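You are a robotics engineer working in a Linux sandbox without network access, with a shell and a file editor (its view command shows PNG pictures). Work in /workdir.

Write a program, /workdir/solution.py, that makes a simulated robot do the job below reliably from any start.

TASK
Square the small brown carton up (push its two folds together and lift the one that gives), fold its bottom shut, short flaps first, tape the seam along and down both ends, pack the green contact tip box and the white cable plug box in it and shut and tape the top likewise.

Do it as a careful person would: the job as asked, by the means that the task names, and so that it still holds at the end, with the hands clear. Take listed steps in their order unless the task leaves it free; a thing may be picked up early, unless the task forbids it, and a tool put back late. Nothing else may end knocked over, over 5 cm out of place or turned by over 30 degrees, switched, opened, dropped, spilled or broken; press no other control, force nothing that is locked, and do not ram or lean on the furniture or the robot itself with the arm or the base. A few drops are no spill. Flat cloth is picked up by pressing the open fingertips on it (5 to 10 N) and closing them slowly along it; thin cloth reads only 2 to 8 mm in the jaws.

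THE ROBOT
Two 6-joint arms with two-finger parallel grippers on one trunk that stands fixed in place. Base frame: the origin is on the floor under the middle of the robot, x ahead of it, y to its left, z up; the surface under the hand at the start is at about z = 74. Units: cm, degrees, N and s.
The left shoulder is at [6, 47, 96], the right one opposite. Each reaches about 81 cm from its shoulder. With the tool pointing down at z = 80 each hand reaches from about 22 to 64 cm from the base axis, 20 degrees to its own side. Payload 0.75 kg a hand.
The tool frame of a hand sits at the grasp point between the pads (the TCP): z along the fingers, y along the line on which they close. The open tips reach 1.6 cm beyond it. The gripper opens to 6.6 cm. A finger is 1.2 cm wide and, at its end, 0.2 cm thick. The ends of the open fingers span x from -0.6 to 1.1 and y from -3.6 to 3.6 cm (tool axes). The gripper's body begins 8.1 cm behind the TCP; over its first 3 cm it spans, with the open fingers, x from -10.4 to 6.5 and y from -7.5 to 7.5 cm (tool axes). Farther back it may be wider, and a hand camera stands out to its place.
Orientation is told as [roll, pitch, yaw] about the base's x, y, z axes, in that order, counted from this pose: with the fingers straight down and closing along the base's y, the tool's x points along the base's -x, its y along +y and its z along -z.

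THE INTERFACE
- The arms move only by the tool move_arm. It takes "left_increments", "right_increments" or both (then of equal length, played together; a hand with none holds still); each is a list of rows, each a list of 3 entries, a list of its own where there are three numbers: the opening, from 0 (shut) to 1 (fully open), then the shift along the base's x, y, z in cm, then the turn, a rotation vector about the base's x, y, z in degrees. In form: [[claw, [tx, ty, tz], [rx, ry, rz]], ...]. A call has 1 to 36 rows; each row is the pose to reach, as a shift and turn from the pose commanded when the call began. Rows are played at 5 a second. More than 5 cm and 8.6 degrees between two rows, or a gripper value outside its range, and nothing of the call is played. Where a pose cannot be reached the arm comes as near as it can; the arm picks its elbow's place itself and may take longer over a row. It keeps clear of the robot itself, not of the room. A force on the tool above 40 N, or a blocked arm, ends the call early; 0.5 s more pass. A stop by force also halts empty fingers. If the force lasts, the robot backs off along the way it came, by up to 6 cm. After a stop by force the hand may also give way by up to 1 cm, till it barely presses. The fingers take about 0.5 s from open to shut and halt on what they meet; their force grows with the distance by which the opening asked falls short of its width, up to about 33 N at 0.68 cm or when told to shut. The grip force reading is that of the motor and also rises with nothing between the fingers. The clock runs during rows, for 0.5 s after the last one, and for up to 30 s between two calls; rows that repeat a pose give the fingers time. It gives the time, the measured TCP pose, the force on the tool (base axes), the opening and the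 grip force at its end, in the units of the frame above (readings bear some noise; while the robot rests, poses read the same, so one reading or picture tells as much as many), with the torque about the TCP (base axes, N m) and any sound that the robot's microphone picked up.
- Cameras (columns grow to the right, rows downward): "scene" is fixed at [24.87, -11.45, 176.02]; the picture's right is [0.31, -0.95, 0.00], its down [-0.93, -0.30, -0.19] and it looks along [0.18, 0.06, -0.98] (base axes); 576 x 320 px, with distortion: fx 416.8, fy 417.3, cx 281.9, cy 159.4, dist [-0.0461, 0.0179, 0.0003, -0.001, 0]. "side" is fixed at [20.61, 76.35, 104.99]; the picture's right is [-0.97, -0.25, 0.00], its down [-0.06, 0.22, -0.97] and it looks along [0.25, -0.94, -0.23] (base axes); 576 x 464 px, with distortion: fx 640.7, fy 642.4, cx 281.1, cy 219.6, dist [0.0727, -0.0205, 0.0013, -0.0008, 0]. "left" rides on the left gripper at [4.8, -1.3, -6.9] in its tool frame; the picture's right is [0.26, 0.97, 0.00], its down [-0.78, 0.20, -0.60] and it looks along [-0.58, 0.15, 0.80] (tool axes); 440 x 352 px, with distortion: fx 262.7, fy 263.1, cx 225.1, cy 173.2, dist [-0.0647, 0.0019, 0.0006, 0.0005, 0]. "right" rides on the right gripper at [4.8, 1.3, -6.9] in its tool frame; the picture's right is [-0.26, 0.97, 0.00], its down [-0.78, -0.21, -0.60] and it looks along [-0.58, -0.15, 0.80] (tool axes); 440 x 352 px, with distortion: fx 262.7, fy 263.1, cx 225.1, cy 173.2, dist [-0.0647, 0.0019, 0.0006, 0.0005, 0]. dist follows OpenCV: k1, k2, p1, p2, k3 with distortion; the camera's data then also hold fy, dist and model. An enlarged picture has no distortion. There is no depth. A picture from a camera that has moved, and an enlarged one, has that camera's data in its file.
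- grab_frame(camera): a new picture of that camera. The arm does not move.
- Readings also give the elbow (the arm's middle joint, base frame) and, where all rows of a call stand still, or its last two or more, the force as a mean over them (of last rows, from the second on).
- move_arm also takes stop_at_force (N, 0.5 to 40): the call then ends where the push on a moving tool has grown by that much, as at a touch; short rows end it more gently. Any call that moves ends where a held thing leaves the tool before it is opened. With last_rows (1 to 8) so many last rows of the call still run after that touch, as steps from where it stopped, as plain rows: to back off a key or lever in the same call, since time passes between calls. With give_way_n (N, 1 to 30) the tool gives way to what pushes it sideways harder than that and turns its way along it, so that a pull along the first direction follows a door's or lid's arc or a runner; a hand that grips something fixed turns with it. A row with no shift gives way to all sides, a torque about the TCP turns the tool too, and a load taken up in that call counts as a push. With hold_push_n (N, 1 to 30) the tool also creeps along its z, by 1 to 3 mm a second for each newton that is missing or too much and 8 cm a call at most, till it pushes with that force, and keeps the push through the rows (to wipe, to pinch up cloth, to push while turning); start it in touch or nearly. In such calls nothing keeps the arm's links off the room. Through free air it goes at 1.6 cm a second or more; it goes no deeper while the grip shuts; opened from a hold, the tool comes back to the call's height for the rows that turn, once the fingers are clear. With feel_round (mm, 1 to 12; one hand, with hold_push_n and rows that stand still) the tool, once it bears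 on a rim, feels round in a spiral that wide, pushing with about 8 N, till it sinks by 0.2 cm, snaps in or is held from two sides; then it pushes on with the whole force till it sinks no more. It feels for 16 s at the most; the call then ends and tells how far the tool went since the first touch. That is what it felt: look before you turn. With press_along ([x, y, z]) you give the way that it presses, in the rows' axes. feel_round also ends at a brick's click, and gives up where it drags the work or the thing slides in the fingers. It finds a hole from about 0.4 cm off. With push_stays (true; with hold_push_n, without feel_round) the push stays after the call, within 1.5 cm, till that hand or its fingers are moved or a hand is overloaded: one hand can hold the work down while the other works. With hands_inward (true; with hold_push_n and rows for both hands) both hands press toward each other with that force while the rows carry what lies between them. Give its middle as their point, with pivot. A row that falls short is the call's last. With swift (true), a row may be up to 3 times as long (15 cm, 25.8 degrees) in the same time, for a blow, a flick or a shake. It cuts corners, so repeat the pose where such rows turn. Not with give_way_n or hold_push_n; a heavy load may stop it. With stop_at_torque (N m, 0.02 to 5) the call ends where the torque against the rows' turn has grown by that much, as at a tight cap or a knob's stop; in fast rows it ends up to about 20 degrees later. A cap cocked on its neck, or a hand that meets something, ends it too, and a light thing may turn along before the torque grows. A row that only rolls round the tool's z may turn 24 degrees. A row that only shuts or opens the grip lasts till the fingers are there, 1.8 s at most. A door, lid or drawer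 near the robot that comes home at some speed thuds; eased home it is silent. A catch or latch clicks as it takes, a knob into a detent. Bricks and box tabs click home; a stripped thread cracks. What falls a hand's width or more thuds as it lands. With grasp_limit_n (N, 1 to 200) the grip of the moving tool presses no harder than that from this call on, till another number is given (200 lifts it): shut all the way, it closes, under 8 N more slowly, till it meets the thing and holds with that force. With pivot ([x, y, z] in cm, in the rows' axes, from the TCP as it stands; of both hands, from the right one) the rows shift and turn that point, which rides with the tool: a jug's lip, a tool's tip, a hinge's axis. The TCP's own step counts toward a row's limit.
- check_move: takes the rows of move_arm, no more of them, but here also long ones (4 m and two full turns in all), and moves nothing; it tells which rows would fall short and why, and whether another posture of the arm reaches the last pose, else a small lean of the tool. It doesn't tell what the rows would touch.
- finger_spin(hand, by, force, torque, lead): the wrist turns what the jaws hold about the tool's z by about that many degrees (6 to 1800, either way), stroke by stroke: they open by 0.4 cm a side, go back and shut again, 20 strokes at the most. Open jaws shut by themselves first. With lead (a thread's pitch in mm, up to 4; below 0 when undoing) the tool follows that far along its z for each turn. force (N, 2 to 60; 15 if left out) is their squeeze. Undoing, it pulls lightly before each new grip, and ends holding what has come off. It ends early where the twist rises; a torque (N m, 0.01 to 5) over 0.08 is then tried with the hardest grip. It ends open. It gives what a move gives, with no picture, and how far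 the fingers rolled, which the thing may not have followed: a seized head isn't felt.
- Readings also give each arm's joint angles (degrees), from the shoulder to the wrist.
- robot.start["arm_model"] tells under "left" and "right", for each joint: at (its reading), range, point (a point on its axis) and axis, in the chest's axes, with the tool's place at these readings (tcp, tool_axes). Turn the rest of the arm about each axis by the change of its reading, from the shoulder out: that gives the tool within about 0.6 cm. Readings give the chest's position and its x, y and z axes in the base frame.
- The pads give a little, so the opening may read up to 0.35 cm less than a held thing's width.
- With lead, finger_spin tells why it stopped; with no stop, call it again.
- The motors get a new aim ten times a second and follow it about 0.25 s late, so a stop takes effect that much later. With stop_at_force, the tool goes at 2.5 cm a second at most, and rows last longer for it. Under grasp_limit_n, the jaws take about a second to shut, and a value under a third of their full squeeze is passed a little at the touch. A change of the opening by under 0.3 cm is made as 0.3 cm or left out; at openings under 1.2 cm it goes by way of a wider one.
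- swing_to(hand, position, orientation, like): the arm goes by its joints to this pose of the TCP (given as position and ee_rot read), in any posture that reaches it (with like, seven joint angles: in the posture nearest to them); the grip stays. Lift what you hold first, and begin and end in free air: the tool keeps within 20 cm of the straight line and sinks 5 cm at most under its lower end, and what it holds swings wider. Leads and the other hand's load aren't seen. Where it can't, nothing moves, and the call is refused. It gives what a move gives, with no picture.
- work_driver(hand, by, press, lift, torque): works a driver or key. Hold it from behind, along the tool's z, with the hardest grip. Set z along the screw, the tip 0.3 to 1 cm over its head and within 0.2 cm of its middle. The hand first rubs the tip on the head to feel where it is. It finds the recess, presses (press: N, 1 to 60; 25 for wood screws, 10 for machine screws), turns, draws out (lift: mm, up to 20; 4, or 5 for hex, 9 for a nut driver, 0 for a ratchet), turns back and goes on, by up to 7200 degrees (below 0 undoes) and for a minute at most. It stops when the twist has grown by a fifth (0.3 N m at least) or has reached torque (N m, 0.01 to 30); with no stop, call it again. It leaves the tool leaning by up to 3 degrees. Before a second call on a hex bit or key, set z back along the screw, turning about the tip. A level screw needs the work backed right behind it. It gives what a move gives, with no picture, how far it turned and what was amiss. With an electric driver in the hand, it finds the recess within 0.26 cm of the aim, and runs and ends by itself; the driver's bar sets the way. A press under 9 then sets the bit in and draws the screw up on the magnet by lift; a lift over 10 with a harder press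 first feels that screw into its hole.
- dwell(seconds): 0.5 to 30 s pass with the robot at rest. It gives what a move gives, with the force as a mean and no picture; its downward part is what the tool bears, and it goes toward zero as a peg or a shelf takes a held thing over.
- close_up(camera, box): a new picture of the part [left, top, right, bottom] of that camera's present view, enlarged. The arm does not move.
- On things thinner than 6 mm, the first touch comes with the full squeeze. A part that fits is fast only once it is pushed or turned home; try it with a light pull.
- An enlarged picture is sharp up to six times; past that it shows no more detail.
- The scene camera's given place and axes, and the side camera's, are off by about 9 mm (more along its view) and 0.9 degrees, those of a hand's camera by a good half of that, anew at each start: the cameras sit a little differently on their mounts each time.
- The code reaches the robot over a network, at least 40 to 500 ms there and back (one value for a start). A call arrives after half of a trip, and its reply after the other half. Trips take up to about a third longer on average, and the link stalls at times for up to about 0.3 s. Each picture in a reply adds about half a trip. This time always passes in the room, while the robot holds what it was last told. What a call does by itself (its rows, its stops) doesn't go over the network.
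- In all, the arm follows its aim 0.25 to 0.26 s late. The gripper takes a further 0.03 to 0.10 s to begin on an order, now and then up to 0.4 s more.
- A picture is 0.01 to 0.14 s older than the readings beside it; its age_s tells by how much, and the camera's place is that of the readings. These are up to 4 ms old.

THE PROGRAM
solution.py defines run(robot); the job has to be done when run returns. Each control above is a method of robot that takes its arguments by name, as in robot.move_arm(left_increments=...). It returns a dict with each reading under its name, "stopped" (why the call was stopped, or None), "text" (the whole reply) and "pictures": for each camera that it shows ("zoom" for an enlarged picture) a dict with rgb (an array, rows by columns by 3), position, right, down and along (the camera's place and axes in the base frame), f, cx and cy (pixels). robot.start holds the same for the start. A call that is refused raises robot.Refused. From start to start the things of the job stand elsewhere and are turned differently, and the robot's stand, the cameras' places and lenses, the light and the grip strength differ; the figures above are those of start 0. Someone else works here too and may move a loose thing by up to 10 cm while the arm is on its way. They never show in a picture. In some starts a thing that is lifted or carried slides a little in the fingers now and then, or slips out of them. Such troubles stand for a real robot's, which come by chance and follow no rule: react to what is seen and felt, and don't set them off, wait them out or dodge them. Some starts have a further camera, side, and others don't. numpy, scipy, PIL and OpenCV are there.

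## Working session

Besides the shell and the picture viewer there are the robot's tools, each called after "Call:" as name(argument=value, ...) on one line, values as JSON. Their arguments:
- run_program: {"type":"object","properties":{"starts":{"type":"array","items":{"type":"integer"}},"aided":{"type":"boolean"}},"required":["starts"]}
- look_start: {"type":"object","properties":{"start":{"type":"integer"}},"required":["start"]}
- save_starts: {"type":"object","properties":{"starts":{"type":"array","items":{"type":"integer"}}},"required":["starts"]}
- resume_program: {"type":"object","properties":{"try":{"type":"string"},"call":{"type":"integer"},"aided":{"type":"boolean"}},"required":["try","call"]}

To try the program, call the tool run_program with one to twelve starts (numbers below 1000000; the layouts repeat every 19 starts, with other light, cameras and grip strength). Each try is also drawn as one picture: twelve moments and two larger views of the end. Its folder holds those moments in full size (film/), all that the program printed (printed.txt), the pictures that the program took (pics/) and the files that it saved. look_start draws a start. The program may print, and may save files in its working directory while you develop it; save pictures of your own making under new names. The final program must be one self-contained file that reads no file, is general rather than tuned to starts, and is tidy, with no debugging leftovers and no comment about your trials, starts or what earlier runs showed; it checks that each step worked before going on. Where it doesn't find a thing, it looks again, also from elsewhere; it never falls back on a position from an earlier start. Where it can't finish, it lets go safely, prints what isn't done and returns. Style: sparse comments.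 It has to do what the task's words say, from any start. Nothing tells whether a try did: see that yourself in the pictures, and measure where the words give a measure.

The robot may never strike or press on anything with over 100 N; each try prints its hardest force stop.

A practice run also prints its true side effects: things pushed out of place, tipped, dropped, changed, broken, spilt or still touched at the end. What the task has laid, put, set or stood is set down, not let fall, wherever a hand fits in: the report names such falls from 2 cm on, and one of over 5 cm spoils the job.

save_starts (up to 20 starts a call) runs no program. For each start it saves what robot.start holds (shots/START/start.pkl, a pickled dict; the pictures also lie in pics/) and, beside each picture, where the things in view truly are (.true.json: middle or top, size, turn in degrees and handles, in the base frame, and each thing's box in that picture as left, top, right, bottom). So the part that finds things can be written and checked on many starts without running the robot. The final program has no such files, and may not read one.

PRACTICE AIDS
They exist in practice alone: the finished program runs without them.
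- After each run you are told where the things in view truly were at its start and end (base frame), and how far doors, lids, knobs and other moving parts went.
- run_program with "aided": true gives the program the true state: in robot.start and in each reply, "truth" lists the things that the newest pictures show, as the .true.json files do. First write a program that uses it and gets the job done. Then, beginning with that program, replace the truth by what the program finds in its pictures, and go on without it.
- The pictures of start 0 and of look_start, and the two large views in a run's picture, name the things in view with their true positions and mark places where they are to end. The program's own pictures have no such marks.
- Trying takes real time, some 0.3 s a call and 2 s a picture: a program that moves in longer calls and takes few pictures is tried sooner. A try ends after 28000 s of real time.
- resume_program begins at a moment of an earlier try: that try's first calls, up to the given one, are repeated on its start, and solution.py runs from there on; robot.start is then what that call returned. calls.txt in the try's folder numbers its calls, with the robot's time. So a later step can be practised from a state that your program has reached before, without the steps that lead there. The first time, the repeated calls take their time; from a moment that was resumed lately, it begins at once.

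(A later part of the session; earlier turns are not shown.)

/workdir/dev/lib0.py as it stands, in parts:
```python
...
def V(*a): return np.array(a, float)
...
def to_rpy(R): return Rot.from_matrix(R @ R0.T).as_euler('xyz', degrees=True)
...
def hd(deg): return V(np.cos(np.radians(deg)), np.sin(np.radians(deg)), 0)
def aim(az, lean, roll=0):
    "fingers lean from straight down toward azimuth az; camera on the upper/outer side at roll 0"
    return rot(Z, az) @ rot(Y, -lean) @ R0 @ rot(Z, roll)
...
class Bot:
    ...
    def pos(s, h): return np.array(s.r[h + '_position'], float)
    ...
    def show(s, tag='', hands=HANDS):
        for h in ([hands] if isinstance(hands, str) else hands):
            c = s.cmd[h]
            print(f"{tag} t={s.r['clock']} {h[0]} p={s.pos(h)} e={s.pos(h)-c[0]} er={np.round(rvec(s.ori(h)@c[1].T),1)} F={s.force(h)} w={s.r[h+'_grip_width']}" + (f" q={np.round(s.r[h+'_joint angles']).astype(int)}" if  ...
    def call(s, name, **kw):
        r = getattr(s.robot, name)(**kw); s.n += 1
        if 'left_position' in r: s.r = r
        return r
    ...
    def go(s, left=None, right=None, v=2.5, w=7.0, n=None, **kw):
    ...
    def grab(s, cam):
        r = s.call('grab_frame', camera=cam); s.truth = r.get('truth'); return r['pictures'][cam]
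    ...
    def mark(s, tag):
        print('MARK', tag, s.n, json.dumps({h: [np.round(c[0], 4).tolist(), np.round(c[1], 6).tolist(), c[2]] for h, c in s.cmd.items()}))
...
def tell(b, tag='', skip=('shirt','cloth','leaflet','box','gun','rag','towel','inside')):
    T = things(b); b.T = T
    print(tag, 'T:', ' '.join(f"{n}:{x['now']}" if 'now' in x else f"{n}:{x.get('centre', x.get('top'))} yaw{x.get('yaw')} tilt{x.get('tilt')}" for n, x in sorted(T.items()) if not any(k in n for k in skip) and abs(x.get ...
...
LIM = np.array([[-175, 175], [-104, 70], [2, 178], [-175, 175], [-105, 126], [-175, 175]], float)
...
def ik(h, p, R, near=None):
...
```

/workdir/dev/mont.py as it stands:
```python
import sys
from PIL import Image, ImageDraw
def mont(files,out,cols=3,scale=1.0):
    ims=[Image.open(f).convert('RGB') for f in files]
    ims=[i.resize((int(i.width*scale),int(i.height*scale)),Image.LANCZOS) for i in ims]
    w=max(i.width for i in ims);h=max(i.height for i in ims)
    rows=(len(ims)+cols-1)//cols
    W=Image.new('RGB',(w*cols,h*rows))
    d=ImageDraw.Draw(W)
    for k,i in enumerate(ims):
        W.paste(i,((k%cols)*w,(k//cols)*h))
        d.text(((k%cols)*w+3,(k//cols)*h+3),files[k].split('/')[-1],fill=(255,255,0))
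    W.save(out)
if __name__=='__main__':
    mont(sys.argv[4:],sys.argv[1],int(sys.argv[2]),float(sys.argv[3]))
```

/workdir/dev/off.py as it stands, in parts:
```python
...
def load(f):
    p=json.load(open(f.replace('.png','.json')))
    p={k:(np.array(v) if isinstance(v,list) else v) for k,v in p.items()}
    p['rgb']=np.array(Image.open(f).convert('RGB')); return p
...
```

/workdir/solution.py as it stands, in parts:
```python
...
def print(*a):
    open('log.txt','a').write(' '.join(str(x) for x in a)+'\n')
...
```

```bash
cd /workdir; ls; ls dev; cat dev/lib0.py; cat dev/lib1.py; cat dev/mk.sh; cat dev/last.sh
```

```text
dev
m1.png
m2.png
pics
runs
shots
solution.py
start0
last.sh
lib0.py
lib1.py
mk.sh
mont.py
off.py
import numpy as np, cv2, time, pickle, json
from scipy.spatial.transform import Rotation as Rot, Slerp
np.set_printoptions(precision=2, suppress=True, linewidth=200)
R0 = np.diag([-1.0, 1.0, -1.0])
X, Y, Z = np.eye(3)
def V(*a): return np.array(a, float)
def unit(v): v = np.asarray(v, float); return v / np.linalg.norm(v)
def rot(axis, deg): return Rot.from_rotvec(unit(axis) * np.radians(deg)).as_matrix()
def rvec(R): return np.degrees(Rot.from_matrix(R).as_rotvec())
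def from_rpy(a): return Rot.from_euler('xyz', a, degrees=True).as_matrix() @ R0
def to_rpy(R): return Rot.from_matrix(R @ R0.T).as_euler('xyz', degrees=True)
def frame(z, x=None, y=None):
    z = unit(z)
    if x is not None:
        x = unit(np.asarray(x, float) - z * np.dot(x, z)); y = np.cross(z, x)
    else:
        y = unit(np.asarray(y, float) - z * np.dot(y, z)); x = np.cross(y, z)
    return np.column_stack([x, y, z])
def hd(deg): return V(np.cos(np.radians(deg)), np.sin(np.radians(deg)), 0)
def aim(az, lean, roll=0):
    "fingers lean from straight down toward azimuth az; camera on the upper/outer side at roll 0"
    return rot(Z, az) @ rot(Y, -lean) @ R0 @ rot(Z, roll)
HANDS = ('left', 'right')
import builtins
_log=[]
def print(*a):
    open('log.txt','a').write(' '.join(str(x) for x in a)+'\n')
class Bot:
    showq=False
    def __init__(s, robot):
        cmd=CMD
        s.cams={c:dict({k:(np.array(v) if isinstance(v,list) else v) for k,v in p.items()},rgb=np.zeros((320 if c=='scene' else 464,576,3))) for c,p in CAMS.items()} if CAMS else robot.start['pictures']
        s.robot = robot; s.r = robot.start
        s.cmd = {h: [s.pos(h), s.ori(h), min(1, s.r[h + '_grip_width'] / 6.61)] for h in HANDS}
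        if cmd: s.cmd = {h: [np.array(c[0]), np.array(c[1]), c[2]] for h, c in cmd.items()}
        s.n = N0
    def pos(s, h): return np.array(s.r[h + '_position'], float)
    def ori(s, h): return from_rpy(s.r[h + '_ee_rot'])
    def force(s, h): return np.array(s.r[h + '_ft_force'], float)
    def show(s, tag='', hands=HANDS):
        for h in ([hands] if isinstance(hands, str) else hands):
            c = s.cmd[h]
            print(f"{tag} t={s.r['clock']} {h[0]} p={s.pos(h)} e={s.pos(h)-c[0]} er={np.round(rvec(s.ori(h)@c[1].T),1)} F={s.force(h)} w={s.r[h+'_grip_width']}" + (f" q={np.round(s.r[h+'_joint angles']).astype(int)}" if s.showq else ''))
    def call(s, name, **kw):
        r = getattr(s.robot, name)(**kw); s.n += 1
        if 'left_position' in r: s.r = r
        return r
    def play(s, rows, **kw):
        n = max(len(v) for v in rows.values())
        for h in rows: rows[h] = rows[h] + [rows[h][-1]] * (n - len(rows[h]))
        for h, v in rows.items():
            q = joints(s.r, h); bad = None
            for k, (p, R, g) in enumerate(v):
                q2 = ik(h, p, R, q)
                if q2 is None: bad = (k, 'reach'); break
                if (q2 < LIM[:, 0]).any() or (q2 > LIM[:, 1]).any(): bad = (k, 'limit', np.round(q2)); break
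                if np.abs(q2 - q).max() > 25: bad = (k, 'jump', np.round(q), np.round(q2))
                q = q2
            if bad: print('  IK?', h, bad)
        for i in range(0, n, 36):
            a = {}
            for h, v in rows.items():
                p0, R_, _ = s.cmd[h]
                a[h + '_increments'] = [[float(g), [float(x) for x in p - p0], [float(x) for x in rvec(R @ R_.T)]] for p, R, g in v[i:i + 36]]
            r = s.call('move_arm', **a, **kw)
            for h, v in rows.items(): s.cmd[h] = list(v[i:i + 36][-1])
            extra = [l for l in r['text'].split('\n') if not l.startswith(('clock', 'left_', 'right_', 'chest', 'left joints', 'right joints', 'stops so far'))]
            if extra and not r['stopped']: print('  >>', extra)
            if r['stopped']:
                print('  stopped:', r['stopped'])
                for h in rows: s.cmd[h][0], s.cmd[h][1] = s.pos(h), s.ori(h)
                return False
        return True
    def go(s, left=None, right=None, v=2.5, w=7.0, n=None, **kw):
        "left/right: list of (p,R,g) waypoints (None keeps)"
        ways = {h: (t if isinstance(t, list) else [t]) for h, t in (('left', left), ('right', right)) if t is not None}
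        cur = {h: list(s.cmd[h]) for h in ways}; rows = {h: [] for h in ways}
        for k in range(max(len(t) for t in ways.values())):
            nx = {}
            for h, t in ways.items():
                t = t[min(k, len(t) - 1)]; t = list(t) + [None] * (3 - len(t))
                nx[h] = [c if a is None else (np.asarray(a, float) if j < 2 else a) for j, (a, c) in enumerate(zip(t, cur[h]))]
            m = n or max(1, *[int(np.ceil(max(np.linalg.norm(nx[h][0] - cur[h][0]) / v, np.linalg.norm(rvec(nx[h][1] @ cur[h][1].T)) / w) - 1e-6)) for h in ways])
            for h in ways:
                d = Rot.from_matrix(nx[h][1] @ cur[h][1].T).as_rotvec()
                for i in range(1, m + 1):
                    rows[h].append((cur[h][0] + (nx[h][0] - cur[h][0]) * i / m, Rot.from_rotvec(d * i / m).as_matrix() @ cur[h][1], nx[h][2]))
            cur = nx
        return s.play(rows, **kw)
    def grab(s, cam):
        r = s.call('grab_frame', camera=cam); s.truth = r.get('truth'); return r['pictures'][cam]
    def zoom(s, cam, box):
        r = s.call('close_up', camera=cam, box=[int(b) for b in box]); s.truth = r.get('truth'); return r['pictures']['zoom']
    def zoom_at(s, cam, P, size):
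        p = s.cams[cam]
        u = project(p, P); d = np.dot(np.asarray(P) - p['position'], p['along']); hw = size / 2 * p['f'] / d
        H, W = p['rgb'].shape[:2]; hh = hw * H / W
        return s.zoom(cam, [max(0, u[0] - hw), max(0, u[1] - hh), min(W, u[0] + hw), min(H, u[1] + hh)])
    def mark(s, tag):
        print('MARK', tag, s.n, json.dumps({h: [np.round(c[0], 4).tolist(), np.round(c[1], 6).tolist(), c[2]] for h, c in s.cmd.items()}))
def project(p, P):
    d = np.asarray(P, float) - p['position']
    x, y = d @ p['right'] / (d @ p['along']), d @ p['down'] / (d @ p['along'])
    k = p.get('dist')
    if k is not None:
        r2 = x * x + y * y; a = 1 + k[0] * r2 + k[1] * r2 * r2
        x, y = x * a + 2 * k[2] * x * y + k[3] * (r2 + 2 * x * x), y * a + k[2] * (r2 + 2 * y * y) + 2 * k[3] * x * y
    return np.stack([p['cx'] + p['f'] * x, p['cy'] + p.get('fy', p['f']) * y], -1)
def things(b):
    t = b.truth
    if isinstance(t, dict): t = t.get('things', t)
    return {x['name'].replace('small brown carton', 'c').replace(' bottom flap','B').replace(' top flap','T').replace(' wall','W').replace('c ','').strip(): x for x in t}
def tell(b, tag='', skip=('shirt','cloth','leaflet','box','gun','rag','towel','inside')):
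    T = things(b); b.T = T
    print(tag, 'T:', ' '.join(f"{n}:{x['now']}" if 'now' in x else f"{n}:{x.get('centre', x.get('top'))} yaw{x.get('yaw')} tilt{x.get('tilt')}" for n, x in sorted(T.items()) if not any(k in n for k in skip) and abs(x.get('now',1))>0.6 and n not in ('backW',)))
SIDE = {'left': -1, 'right': 1}
TOOL = rot(Y, -90) @ R0
LIM = np.array([[-175, 175], [-104, 70], [2, 178], [-175, 175], [-105, 126], [-175, 175]], float)
def shoulder(h): return V(6, -47 * SIDE[h], 96)
def fk(h, q):
    s = SIDE[h]; A = rot(Z, s * q[0]); e = shoulder(h) + A @ rot(Y, q[1]) @ V(5.955, 0, 30)
    B = A @ rot(Y, q[1] + q[2] - 90); w = e + 30 * B[:, 0]
    R = B @ rot(X, s * q[3]) @ rot(Y, q[4]) @ rot(X, s * q[5]) @ TOOL
    return w + 20 * R[:, 2], R, e, w
def ik(h, p, R, near=None):
    s = SIDE[h]; d = p - 20 * R[:, 2] - shoulder(h); L = np.linalg.norm(d); a = np.hypot(5.955, 30)
    if L > a + 29.9: return None
    az = np.degrees(np.arctan2(d[1], d[0])); el = np.arctan2(d[2], np.hypot(d[0], d[1]))
    up = el + np.arccos((a * a + L * L - 900) / (2 * a * L)); dn = el - np.arccos((900 + L * L - a * a) / (60 * L))
    q2 = 90 - np.degrees(up) - np.degrees(np.arctan2(5.955, 30)); q3 = 90 - np.degrees(dn) - q2
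    M = (rot(Z, az) @ rot(Y, q2 + q3 - 90)).T @ R @ TOOL.T
    q5 = np.degrees(np.arccos(np.clip(M[0, 0], -1, 1)))
    q4 = np.degrees(np.arctan2(M[1, 0], -M[2, 0])); q6 = np.degrees(np.arctan2(M[0, 1], M[0, 2]))
    near = np.zeros(6) if near is None else near
    c = [V(s * az, q2, q3, s * q4, q5, s * q6), V(s * az, q2, q3, s * q4 + 180, -q5, s * q6 + 180)]
    for q in c: q[[3, 5]] = (q[[3, 5]] - near[[3, 5]] + 180) % 360 - 180 + near[[3, 5]]
    return min(c, key=lambda q: np.abs(q - near)[3:].sum())
def joints(r, h): return np.delete(np.array(r[h + '_joint angles'], float), 2)
def gun(p,s,phi,al=36,pu=-8.8):
    "tool pose for roller centre p, travel s; phi = top-surface normal angle in gun frame (-45: handle leads)"
    Rg=aim(0,al); pg=V(pu-10.35,-2.8+6.1,-0.4)
    w=np.cross(Z,s); Gm=rot(w,-phi)@np.column_stack([-Z,-s,w])
    return (p+Gm@pg,Gm@Rg,0)
GS=('B','T','W','shirt','cloth','box','leaflet','inside')
#!/bin/bash
# mk.sh [run tag] < body
cd /workdir
{ cat dev/lib0.py; [ -f dev/lib1.py ] && cat dev/lib1.py
if [ -n "$1" ]; then python3 - $1 $2 <<'P'
import sys,glob,json
d=glob.glob(f'runs/{sys.argv[1]}*')[0]
l=[x for x in open(d+'/log.txt') if x.startswith('MARK '+sys.argv[2]+' ')][-1].split(' ',3)
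print('CMD =',l[3]); print('N0 =',l[2]); sys.stderr.write(f'resume {d} call {l[2]}\n')
st=d.split('start')[-1].split('_')[0]
cams={c:json.load(open(f'shots/{int(st)}/pics/000_{c}.json')) for c in ('scene','side')}
print('CAMS =',cams)
P
else echo "CMD=None; N0=0; CAMS=None"; fi
cat /dev/fd/3; } 3<&0 > solution.py; python3 -c "import ast;ast.parse(open('solution.py').read())"
#!/bin/bash
# usage: last.sh cols scale [run]
cd /workdir; d=${3:-$(ls -d runs/*/ | sort -V | tail -1)}; echo $d; date +%T; cat $d/log.txt | sed -E "s/^(MARK [^ ]+ [0-9]+).*/\1/" | cut -c1-${W:-230} | tail -${N:-70}; tail -8 $d/printed.txt
f=$(ls $d/pics/*.png | grep -v /000_ | tail -${P:-12}); [ -n "$f" ] && python3 dev/mont.py m1.png ${1:-3} ${2:-0.8} $f
```

View /workdir/start0/pics/000_scene.png

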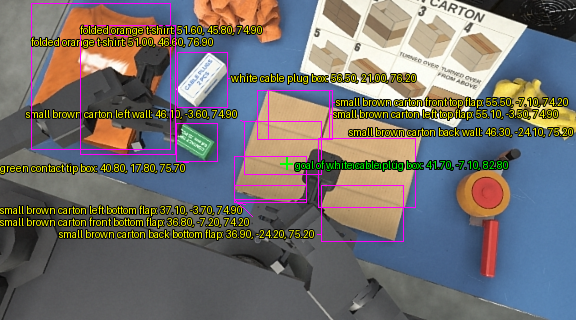

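View /workdir/start0/pics/000_side.png

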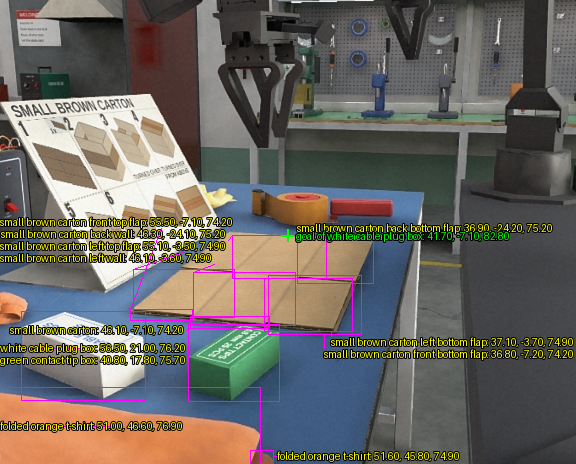

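```bash
cd /workdir; python3 - <<'E'
import json
t=json.load(open('shots/0/pics/000_scene.true.json'))
t=t.get('things',t) if isinstance(t,dict) else t
for x in t:
    if 'carton' in x['name'] or 'gun' in x['name']: print(json.dumps(x)[:420])
E
ls runs; cat runs/013*/log.txt | cut -c1-220 | tail -30; ls runs/013*/ runs/013*/pics | head -50; tail -25 solution.py
```

```text
{"name": "small brown carton", "centre": [46.1, -7.1, 74.2], "size": [24.0, 10.1, 0.4], "yaw": -90.0, "tilt": 0, "foot_top_z": [74.0, 74.3]}
{"name": "small brown carton inside", "top": [41.7, -7.1, 82.8], "size": [22.8, 15.8], "yaw": -90.0}
{"name": "small brown carton left bottom flap", "centre": [37.1, -3.7, 74.9], "handles": [[33.7, -6.4, 75.0]], "moves": "turns", "axis": [0.01, -1.0, 0.03], "pivot": [41.4, -3.6, 74.9], "now": 0.0, "shut_open": [90.0, 0.0], "box": [234, 156, 306, 202]}
{"name": "small brown carton left wall", "centre": [46.1, -3.6, 74.9], "moves": "turns", "axis": [-1.0, -0.01, 0.0], "pivot": [46.2, -12.1, 75.0], "now": 2.0, "shut_open": [90.0, 0.0], "box": [244, 121, 321, 174]}
{"name": "small brown carton front bottom flap", "centre": [36.8, -7.2, 74.2], "handles": [[33.3, -3.3, 74.2]], "moves": "turns", "axis": [-0.01, 1.0, 0.0], "pivot": [41.1, -7.2, 74.2], "now": 0.0, "shut_open": [90.0, 0.0], "box": [234, 185, 306, 199]}
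{"name": "small brown carton back bottom flap", "centre": [36.9, -24.2, 75.2], "handles": [[33.4, -28.1, 75.2]], "moves": "turns", "axis": [0.01, -1.0, 0.0], "pivot": [41.2, -24.1, 75.2], "now": 0.0, "shut_open": [90.0, 0.0], "box": [321, 185, 403, 241]}
{"name": "small brown carton left top flap", "centre": [55.1, -3.5, 74.9], "handles": [[58.6, -3.5, 74.9]], "moves": "turns", "axis": [-0.01, 1.0, -0.03], "pivot": [50.8, -3.6, 74.9], "now": 0.0, "shut_open": [90.0, 0.0], "box": [257, 90, 329, 139]}
{"name": "small brown carton back wall", "centre": [46.3, -24.1, 75.2], "moves": "turns", "axis": [-1.0, -0.01, 0.0], "pivot": [46.3, -36.1, 75.0], "now": 178.0, "shut_open": [90.0, 0.0], "box": [318, 138, 415, 207]}
{"name": "small brown carton front top flap", "centre": [55.5, -7.1, 74.2], "handles": [[59.0, -7.0, 74.2]], "moves": "turns", "axis": [0.01, -1.0, 0.0], "pivot": [51.2, -7.1, 74.2], "now": 0.0, "shut_open": [90.0, 0.0], "box": [268, 90, 332, 139]}
002_start0
003_start7
004_start0
005_start0
006_start17
007_start17
008_start17
009_start17
010_start14
011_start0
012_start0
013_start0
014_start0
 t=47.6 l p=[47.74  6.69 75.38] e=[ 0.78 -0.08  0.88] er=[-1.1 -0.7  1.1] F=[ 5.2 -2.4  3. ] w=2.09
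 t=47.6 r p=[ 49.03 -33.51  76.24] e=[-0.25  0.11 -0.05] er=[-0.8  0.3 -0.4] F=[ 3.6  0.2 -0.3] w=3.6
 T: c:[47.4, -6.0, 74.2] yaw-87.0 tilt0 leftW:5.1
 t=51.5 l p=[47.71  6.7  75.38] e=[ 0.75 -0.07  0.88] er=[-1.  -0.7  1. ] F=[ 4.1 -1.1  5. ] w=2.03
 t=51.5 r p=[ 48.54 -28.8   86.63] e=[-0.37 -0.57 -1.6 ] er=[-1.6  2.  -1.1] F=[-1.2 -2.9 -2.8] w=3.68
 T: c:[47.3, -6.2, 74.2] yaw-87.0 tilt0 leftW:44.3 rightW:44.3
60 t=52.9 l p=[47.71  6.71 75.37] e=[ 0.75 -0.06  0.87] er=[-1.  -0.7  1. ] F=[3.9 0.1 4.6] w=2.03
60 t=52.9 r p=[ 48.52 -26.54  88.39] e=[-0.22 -0.71 -1.4 ] er=[-2.2  1.9 -1.1] F=[-0.5 -5.8 -1.2] w=3.74
 T: c:[47.4, -6.2, 74.2] yaw-87.0 tilt0 leftW:55.4 rightW:55.4
75 t=54.6 l p=[47.72  6.73 75.39] e=[ 0.76 -0.04  0.89] er=[-0.9 -0.7  1. ] F=[1.4 3.5 6.4] w=2.0
75 t=54.6 r p=[ 48.42 -22.37  90.59] e=[-0.03 -0.6  -0.85] er=[-1.4  1.  -0.5] F=[-2.3 -5.6  3.6] w=3.89
 T: c:[47.4, -6.3, 74.2] yaw-87.0 tilt0 leftW:73.5 rightW:73.5
  stopped: stopped in row 5 (right hand): the held thing left the tool; the commanded pose is now the measured one
90 t=56.9 l p=[47.7   6.74 75.39] e=[ 0.74 -0.03  0.89] er=[-0.9 -0.7  1. ] F=[-1.   0.9  3.3] w=2.03
90 t=56.9 r p=[ 48.   -17.65  92.04] e=[0. 0. 0.] er=[0. 0. 0.] F=[-2.5 -0.9 -0.2] w=3.54
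 T: c:[47.4, -6.5, 74.5] yaw-87.0 tilt2 leftW:91.5 rightW:91.5
MARK 90 53 {"left": [[46.9583, 6.7671, 74.5], [[-0.0, 1.0, 0.0], [0.66913, 0.0, -0.743145], [-0.743145, -0.0, -0.66913]], 0.3], "right": [[48.0, -17.65, 92.04], [[-0.998013, -0.045661, -0.043417], [-0.06279, 0.778006, 0.
100 t=58.4 l p=[48.23  7.29 75.38] e=[1.27 0.52 0.88] er=[-0.8 -0.7  1.6] F=[-0.7  7.2  1.6] w=2.03
100 t=58.4 r p=[ 48.46 -15.85  91.96] e=[ 0.52 -1.38  0.26] er=[-0.8 -0.5 -1.1] F=[ -5.9 -11.5   1. ] w=3.6
 T: c:[47.9, -6.0, 74.5] yaw-87.0 tilt1 leftW:96.4 rightW:96.4
90 t=62.9 l p=[47.81  6.84 75.4 ] e=[0.85 0.07 0.9 ] er=[-0.7 -0.7  1. ] F=[-0.3  0.9  0. ] w=2.03
90 t=62.9 r p=[ 49.15 -29.41  90.51] e=[0.15 0.23 0.37] er=[ 0.2 -0.3  0. ] F=[3.5 1.2 0.9] w=3.51
 T: c:[47.9, -6.1, 74.2] yaw-87.0 tilt0 leftW:31.8
runs/013_start0/:
calls.txt
film
film.png
log.txt
pics
printed.txt
solution.py

runs/013_start0/pics:
051_side.json
051_side.png
056_side.json
056_side.png
058_side.json
058_side.png
061_side.json
061_side.png
063_side.json
063_side.png
065_side.json
065_side.png
068_side.json
068_side.png
072_side.json
072_side.png
    Rg=aim(0,al); pg=V(pu-10.35,-2.8+6.1,-0.4)
    w=np.cross(Z,s); Gm=rot(w,-phi)@np.column_stack([-Z,-s,w])
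    return (p+Gm@pg,Gm@Rg,0)
GS=('B','T','W','shirt','cloth','box','leaflet','inside')
CMD = {"left": [[46.9583, 6.7671, 74.5], [[-0.0, 1.0, 0.0], [0.66913, 0.0, -0.743145], [-0.743145, -0.0, -0.66913]], 0.3], "right": [[48.0, -17.65, 92.04], [[-0.998013, -0.045661, -0.043417], [-0.06279, 0.778006, 0.625111], [0.005236, 0.626595, -0.779327]], 0.5446293494704992]}

N0 = 53
CAMS = {'scene': {'position': [24.87, -11.45, 176.02], 'right': [0.3061, -0.952, 0.0], 'down': [-0.9344, -0.3004, -0.1912], 'along': [0.182, 0.0585, -0.9815], 'f': 416.8, 'cx': 281.9, 'cy': 159.4, 'fy': 417.3, 'dist': [-0.0461, 0.0179, 0.0003, -0.001, 0], 'model': 'radial', 'age_s': 0.048}, 'side': {'position': [20.61, 76.35, 104.99], 'right': [-0.9673, -0.2537, 0.0], 'down': [-0.0573, 0.2184, -0.9742], 'along': [0.2472, -0.9423, -0.2258], 'f': 640.7, 'cx': 281.1, 'cy': 219.6, 'fy': 642.4, 'dist': [0.0727, -0.0205, 0.0013, -0.0008, 0], 'model': 'radial', 'age_s': 0.025}}
def run(robot):
    b=Bot(robot)
    a=hd(-87); C=V(47.4,-6.5,74); FL=C-12*a; H=C+12*a; FR=C+29*a
    op=3.6
    def cup(p,lean):
        R=aim(94,lean,90); low=R[:,1]*np.sign(-R[2,1])
        return (p-low*op/2-R[:,2]*0.8,R,op/6.61)
    def fold(t,d=1.5): 
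        t=np.radians(t); F=H+17*(a*np.cos(t)+Z*np.sin(t))
        return F+unit(FL-F)*d+Z*1.0
    b.go(right=(b.pos('right')-Z*0.7,))
    b.call('dwell',seconds=30); b.show()
    b.grab('side'); tell(b)
    for t in (80,70,60,50,40,30):
        b.go(right=cup(fold(t,-0.5)-Z*1.0,40),v=0.5); b.show(t,'right')
        b.grab('side'); tell(b)
    b.call('dwell',seconds=30); b.grab('side'); tell(b)
```

```bash
cd /workdir; dev/mk.sh 013 90 <<'E'
def run(robot):
    b=Bot(robot)
    a=hd(-87); u=hd(3); C=V(47.4,-6.5,74); FL=C-12*a
    b.go(right=(b.pos('right')-Z*1.6,),v=0.5); b.show('press')
    b.grab('side'); tell(b)
    b.go(left=[(b.pos('left')+V(-1,4,2),),(V(36,14,84),aim(-70,55),0),(V(35.5,9,83),aim(-45,70),0)]); b.show('out')
    b.grab('side'); tell(b)
    Hn=FL-5*u; Hn[2]=83
    def tip(t,r=6.5):
        t=np.radians(t); return Hn+r*(-u*np.cos(t)+a*np.sin(t))
    for t,az in ((30,-35),(60,-20),(90,-5)):
        b.go(left=(tip(t-8),aim(az,80),0),v=1.0); b.show(t,'left')
        b.grab('side'); tell(b)
    b.mark('f90')
    b.go(left=(tip(0)-a*3,aim(-30,80),0),v=1.0); b.grab('side'); tell(b,'rel')
    for t,az in ((30,-35),(60,-20),(90,-5),(120,0)):
        b.go(left=(tip(t-8,5),aim(az,85),0),v=1.0); b.show(t,'left')
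    b.grab('side'); tell(b)
    b.grab('scene')
    b.go(left=(tip(60)-u*5,aim(-30,80),0),v=1.0); b.grab('side'); tell(b,'rel')
    b.mark('rel')
    b.go(right=(b.pos('right')+V(0,-1,6),),v=0.5); b.grab('side'); tell(b,'rel2')
E
```

```text
resume runs/013_start0 call 53
```

Call:
resume_program(try="013_start0", call=53, aided=true)

```text
start 0: the program ran to its end; ended at 79 s after 22 calls; force stops 0; side effects: none; picture: runs/015_start0/film.png
truly, at the start (base frame, cm): small brown carton middle [46.1, -7.1, 74.2], turned -90.0 degrees; green contact tip box middle [40.8, 17.8, 75.7], turned 77.0 degrees; small brown carton inside top [41.7, -7.1, 82.8], turned -90.0 degrees; white cable plug box middle [56.5, 21.0, 76.2], turned -20.0 degrees; small brown carton left bottom flap middle [37.1, -3.7, 74.9], turned to 0.0 degrees (shut 90.0, open 0.0); small brown carton left wall middle [46.1, -3.6, 74.9], turned to 2.0 degrees (shut 90.0, open 0.0); small brown carton front bottom flap middle [36.8, -7.2, 74.2], turned to 0.0 degrees (shut 90.0, open 0.0); small brown carton back bottom flap middle [36.9, -24.2, 75.2], turned to 0.0 degrees (shut 90.0, open 0.0); small brown carton left top flap middle [55.1, -3.5, 74.9], turned to 0.0 degrees (shut 90.0, open 0.0); folded orange t-shirt middle [51.0, 46.6, 76.9], turned -89.0 degrees; folded orange t-shirt middle [51.6, 45.8, 74.9], turned -91.0 degrees; small brown carton back wall middle [46.3, -24.1, 75.2], turned to 178.0 degrees (shut 90.0, open 0.0); small brown carton front top flap middle [55.5, -7.1, 74.2], turned to 0.0 degrees (shut 90.0, open 0.0)
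truly, at the end (base frame, cm): small brown carton middle [47.2, 0.3, 74.2], turned -88.0 degrees; green contact tip box middle [40.7, 17.8, 75.7], turned 77.0 degrees; small brown carton inside top [42.8, 0.1, 82.8], turned -88.0 degrees; white cable plug box middle [56.5, 21.0, 76.2], turned -20.0 degrees; small brown carton left bottom flap middle [38.1, 4.6, 78.6], turned to 0.0 degrees (shut 90.0, open 0.0); small brown carton back wall middle [47.9, -14.5, 82.8], turned to 151.1 degrees (shut 90.0, open 0.0); small brown carton back top flap middle [57.3, -14.1, 82.8], turned to 0.0 degrees (shut 90.0, open 0.0); small brown carton back bottom flap middle [38.5, -14.9, 82.8], turned to 0.0 degrees (shut 90.0, open 0.0); small brown carton front bottom flap middle [37.9, -0.1, 74.2], turned to 0.0 degrees (shut 90.0, open 0.0); small brown carton left wall middle [47.0, 5.0, 78.6], turned to 28.9 degrees (shut 90.0, open 0.0); small brown carton right bottom flap middle [39.1, -19.6, 78.3], turned to -0.1 degrees (shut 90.0, open 0.0); small brown carton left top flap middle [56.0, 5.4, 78.6], turned to 0.0 degrees (shut 90.0, open 0.0); carton leaflet middle [75.2, -23.2, 87.3], turned -93.0 degrees; small brown carton front top flap middle [56.6, 0.7, 74.2], turned to 0.0 degrees (shut 90.0, open 0.0); red tape gun middle [46.1, -54.4, 76.9], turned 8.0 degrees; folded orange t-shirt middle [51.6, 45.8, 74.9], turned -91.0 degrees
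truly, parts that move: small brown carton left bottom flap turns from 90 (shut) to 0 (open) degrees: 0 at the start, 0 to 0 on the way, 0 at the end; small brown carton left wall turns from 90 (shut) to 0 (open) degrees: 2 at the start, 2 to 93.1 on the way, 28.9 at the end; small brown carton front bottom flap turns from 90 (shut) to 0 (open) degrees: 0 at the start, 0 to 0 on the way, 0 at the end; small brown carton back bottom flap turns from 90 (shut) to 0 (open) degrees: 0 at the start, 0 to 0 on the way, 0 at the end; small brown carton left top flap turns from 90 (shut) to 0 (open) degrees: 0 at the start, 0 to 0 on the way, 0 at the end; small brown carton back wall turns from 90 (shut) to 0 (open) degrees: 178 at the start, 86.9 to 178 on the way, 151.1 at the end; small brown carton front top flap turns from 90 (shut) to 0 (open) degrees: 0 at the start, 0 to 0.1 on the way, 0 at the end; small brown carton right wall turns from 90 (shut) to 0 (open) degrees: 91.5 at the start, 28.9 to 93.1 on the way, 28.9 at the end
```

```bash
cd /workdir; dev/last.sh 4 0.65
```

```text
runs/015_start0/
22:59:27
press t=58.4 l p=[47.7   6.75 75.39] e=[ 0.74 -0.02  0.89] er=[-0.8 -0.7  0.9] F=[-0.6  1.9  0.8] w=2.03
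press t=58.4 r p=[ 48.21 -17.7   91.44] e=[ 0.19 -0.04  0.99] er=[ 0.5 -1.1  0.1] F=[ 0.9 -1.1  3.5] w=3.54
 T: c:[47.5, -6.5, 74.2] yaw-87.0 tilt0 leftW:93.1 rightW:93.1
  IK? left (10, 'limit', array([  48.,   26.,  134.,  171.,   44., -178.]))
  >> ['left hand out of reach, approached as far as the arm can: row 11 (row 11: joint 6 at its end (1 is at the shoulder); short by 0.5 cm and 3.0 degrees)']
out t=61.3 l p=[37.18 11.28 85.57] e=[1.68 2.28 2.57] er=[  5.8   2.7 -11. ] F=[ 1.5 -0.7  3.2] w=0.0
out t=61.3 r p=[ 48.18 -17.65  91.32] e=[0.16 0.01 0.87] er=[ 0.6 -0.9 -0.1] F=[ 0.9 -0.6  2.2] w=3.54
 T: c:[47.3, 0.4, 74.8] yaw-87.0 tilt3 leftW:63.3 rightW:63.3
  IK? left (0, 'limit', array([  59.,   33.,  130.,  198.,   55., -186.]))
  >> ['left hand out of reach, approached as far as the arm can: row 1 (row 1: joint 6 at its end (1 is at the shoulder); short by 0.5 cm and 2.0 degrees)']
30 t=62.2 l p=[37.05 11.15 85.34] e=[1.16 8.68 2.34] er=[ 12.5  10.5 -20.5] F=[-1.5  2.4  2.2] w=0.0
 T: c:[47.3, 0.4, 74.8] yaw-87.0 tilt3 leftW:63.3 rightW:63.3
  IK? left (0, 'limit', array([  69.,   43.,  112.,  223.,   61., -197.]))
  >> ['left hand out of reach, approached as far as the arm can: row 1 (row 1: joint 6 at its end (1 is at the shoulder); short by 0.5 cm and 3.0 degrees)']
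60 t=63.0 l p=[37.28 10.98 85.41] e=[-0.77 11.08  2.41] er=[ 10.6  12.3 -34.4] F=[-2.3  3.3  2. ] w=0.0
 T: c:[47.3, 0.4, 74.7] yaw-87.0 tilt3 leftW:63.4 rightW:63.4
  IK? left (0, 'limit', array([  72.,   50.,   95.,  246.,   62., -213.]))
  >> ['left hand out of reach, approached as far as the arm can: row 1 (row 1: joint 6 at its end (1 is at the shoulder); short by 0.5 cm and 3.0 degrees)']
90 t=63.9 l p=[37.68 10.87 85.44] e=[-3.53 12.12  2.44] er=[  8.2  14.2 -48.1] F=[-3.7  3.5  1.9] w=0.0
 T: c:[47.3, 0.4, 74.7] yaw-87.0 tilt3 leftW:63.4 rightW:63.4
MARK f90 63
  IK? left (0, 'limit', array([  71.,   54.,   85.,  257.,   66., -221.]))
rel T: c:[47.2, 0.4, 74.7] yaw-87.0 tilt2 leftW:63.5 rightW:63.5
  IK? left (0, 'limit', array([  67.,   40.,  123.,  219.,   68., -190.]))
30 t=68.7 l p=[33.55 15.18 85.55] e=[-3.7  12.07  2.55] er=[ 17.4   6.3 -47.2] F=[-3.6  2.5  2.8] w=0.0
  IK? left (0, 'limit', array([  67.,   46.,  111.,  221.,   67., -195.]))
60 t=69.9 l p=[35.52 12.97 85.55] e=[-3.39 11.84  2.55] er=[ 15.4   9.9 -47.8] F=[ 2.  -1.5  0.3] w=0.0
  IK? left (0, 'limit', array([  71.,   52.,   96.,  243.,   68., -209.]))
  >> ['left hand out of reach, approached as far as the arm can: row 3 (row 3: joint 6 at its end (1 is at the shoulder); short by 0.7 cm and 5.0 degrees)']
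90 t=71.1 l p=[37.13 12.71 85.36] e=[-4.21 12.47  2.36] er=[ 12.7  14.3 -53.1] F=[-2.5  3.4  0.8] w=0.0
  IK? left (0, 'limit', array([  70.,   57.,   81.,  256.,   71., -220.]))
120 t=72.3 l p=[39.52 12.98 85.63] e=[-4.37 12.29  2.63] er=[ 11.2  15.7 -53.8] F=[-2.9  1.7  0.7] w=0.0
 T: c:[47.2, 0.4, 74.6] yaw-88.0 tilt2 leftW:63.7 rightW:63.7
  IK? left (0, 'limit', array([  69.,   57.,   80.,  256.,   70., -221.]))
rel T: c:[47.2, 0.4, 74.6] yaw-88.0 tilt2 leftW:63.7 rightW:63.7
MARK rel 73
rel2 T: c:[47.2, 0.3, 74.2] yaw-88.0 tilt0 leftW:28.9 rightW:28.9
```

View /workdir/m1.png

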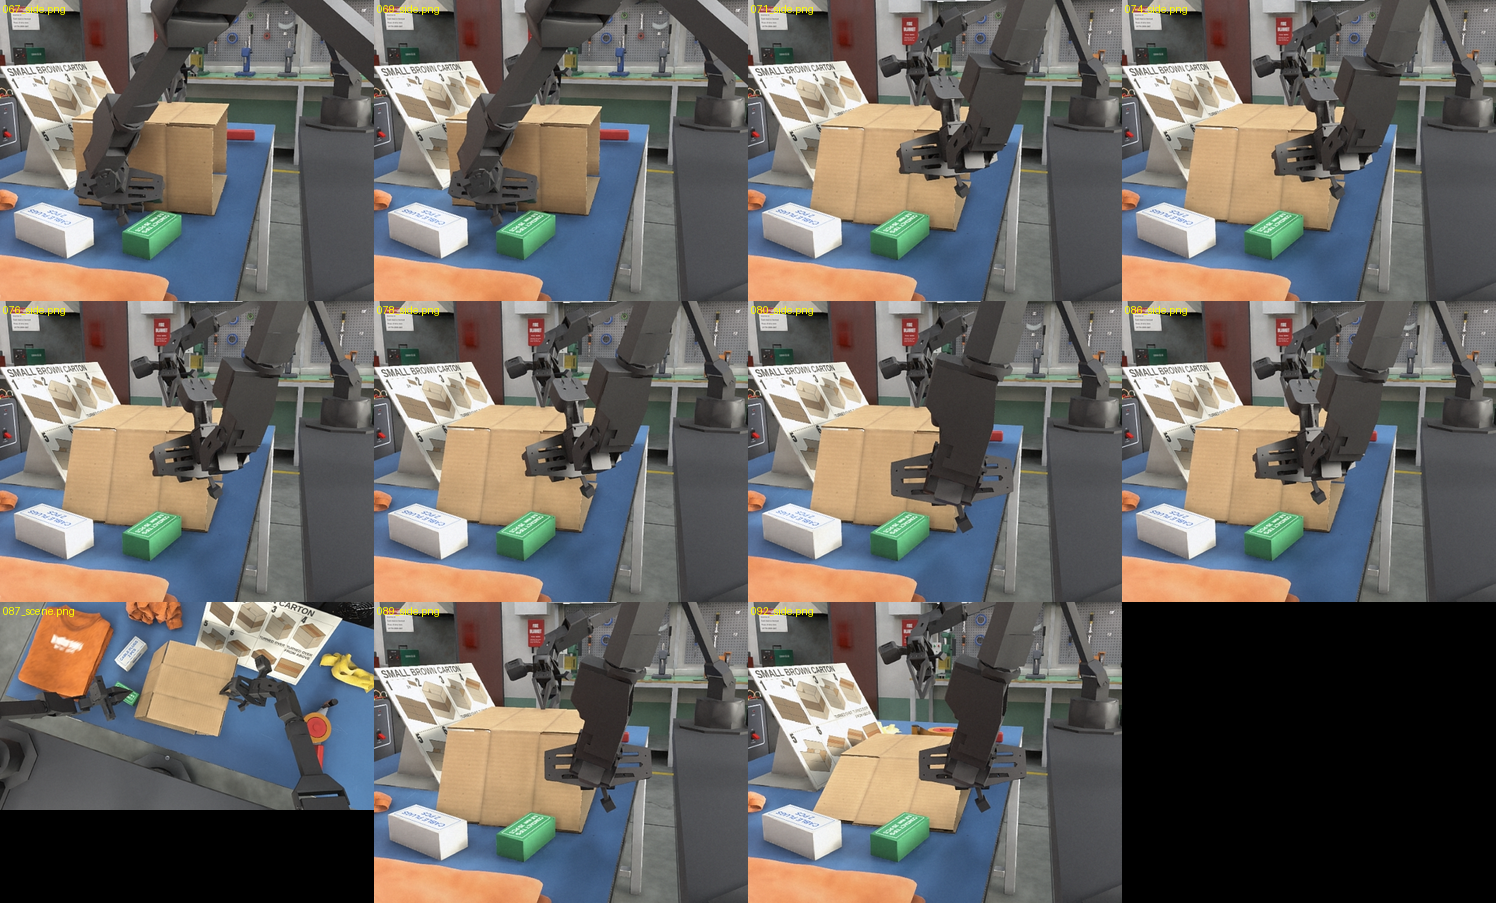

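```bash
cd /workdir; cat >> dev/lib1.py <<'E'
def iks(h,p,R):
    q=ik(h,p,R)
    if q is None: return []
    o=q.copy(); o[3]+=180; o[4]*=-1; o[5]+=180; o[[3,5]]=(o[[3,5]]+180)%360-180
    return [x for x in (q,o) if (x>LIM[:,0]).all() and (x<LIM[:,1]).all()]
def swing(b,h,p,R,k=0):
    q=iks(h,p,R)[k]
    r=b.call('swing_to',hand=h,position=[float(x) for x in p],orientation=[float(x) for x in to_rpy(R)],like=[float(x) for x in np.insert(q,2,0)])
    if r['stopped']: print('  swing stopped',r['stopped'])
    b.cmd[h][0],b.cmd[h][1]=np.array(p,float),R
E
cat > dev/k.py <<'E'
import builtins
exec(open('/workdir/dev/lib0.py').read()); exec(open('/workdir/dev/lib1.py').read())
print=builtins.print
def I(h,p,R,tag=''): print(tag,h[0],np.round(p,1),[np.round(q).astype(int).tolist() for q in iks(h,np.array(p,float),R)])
E
python3 - <<'E'
exec(open('/workdir/dev/k.py').read())
I('left',V(47,6.7,74.5),aim(-90,48))
for p,az,l in (((36,14,84),-70,55),((35.5,9,83),-45,70),((36,3,83),-35,80),((38,0,83),-20,80),((42,-1,83),-5,80),((42,-1,83),-5,60),((42,-1,83),-30,60)):
    I('left',V(*p),aim(az,l),(az,l))
E
```

```text
 l [47.   6.7 74.5] [[32, 53, 84, -106, -41, 64], [32, 53, 84, 74, 41, -116]]
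(-70, 55) l [36. 14. 84.] [[36, 21, 132, -54, -35, 28], [36, 21, 132, 126, 35, -152]]
(-45, 70) l [35.5  9.  83. ] [[57, 31, 131, 14, -53, -4]]
(-35, 80) l [36.  3. 83.] [[67, 42, 116, 36, -62, -13], [67, 42, 116, -144, 62, 167]]
(-20, 80) l [38.  0. 83.] [[71, 48, 99, 61, -61, -29], [71, 48, 99, -119, 61, 151]]
(-5, 80) l [42. -1. 83.] [[71, 56, 80, 79, -66, -44], [71, 56, 80, -101, 66, 136]]
(-5, 60) l [42. -1. 83.] [[68, 49, 79, 101, -52, -63], [68, 49, 79, -79, 52, 117]]
(-30, 60) l [42. -1. 83.] [[62, 41, 96, 67, -30, -47], [62, 41, 96, -113, 30, 133]]
```

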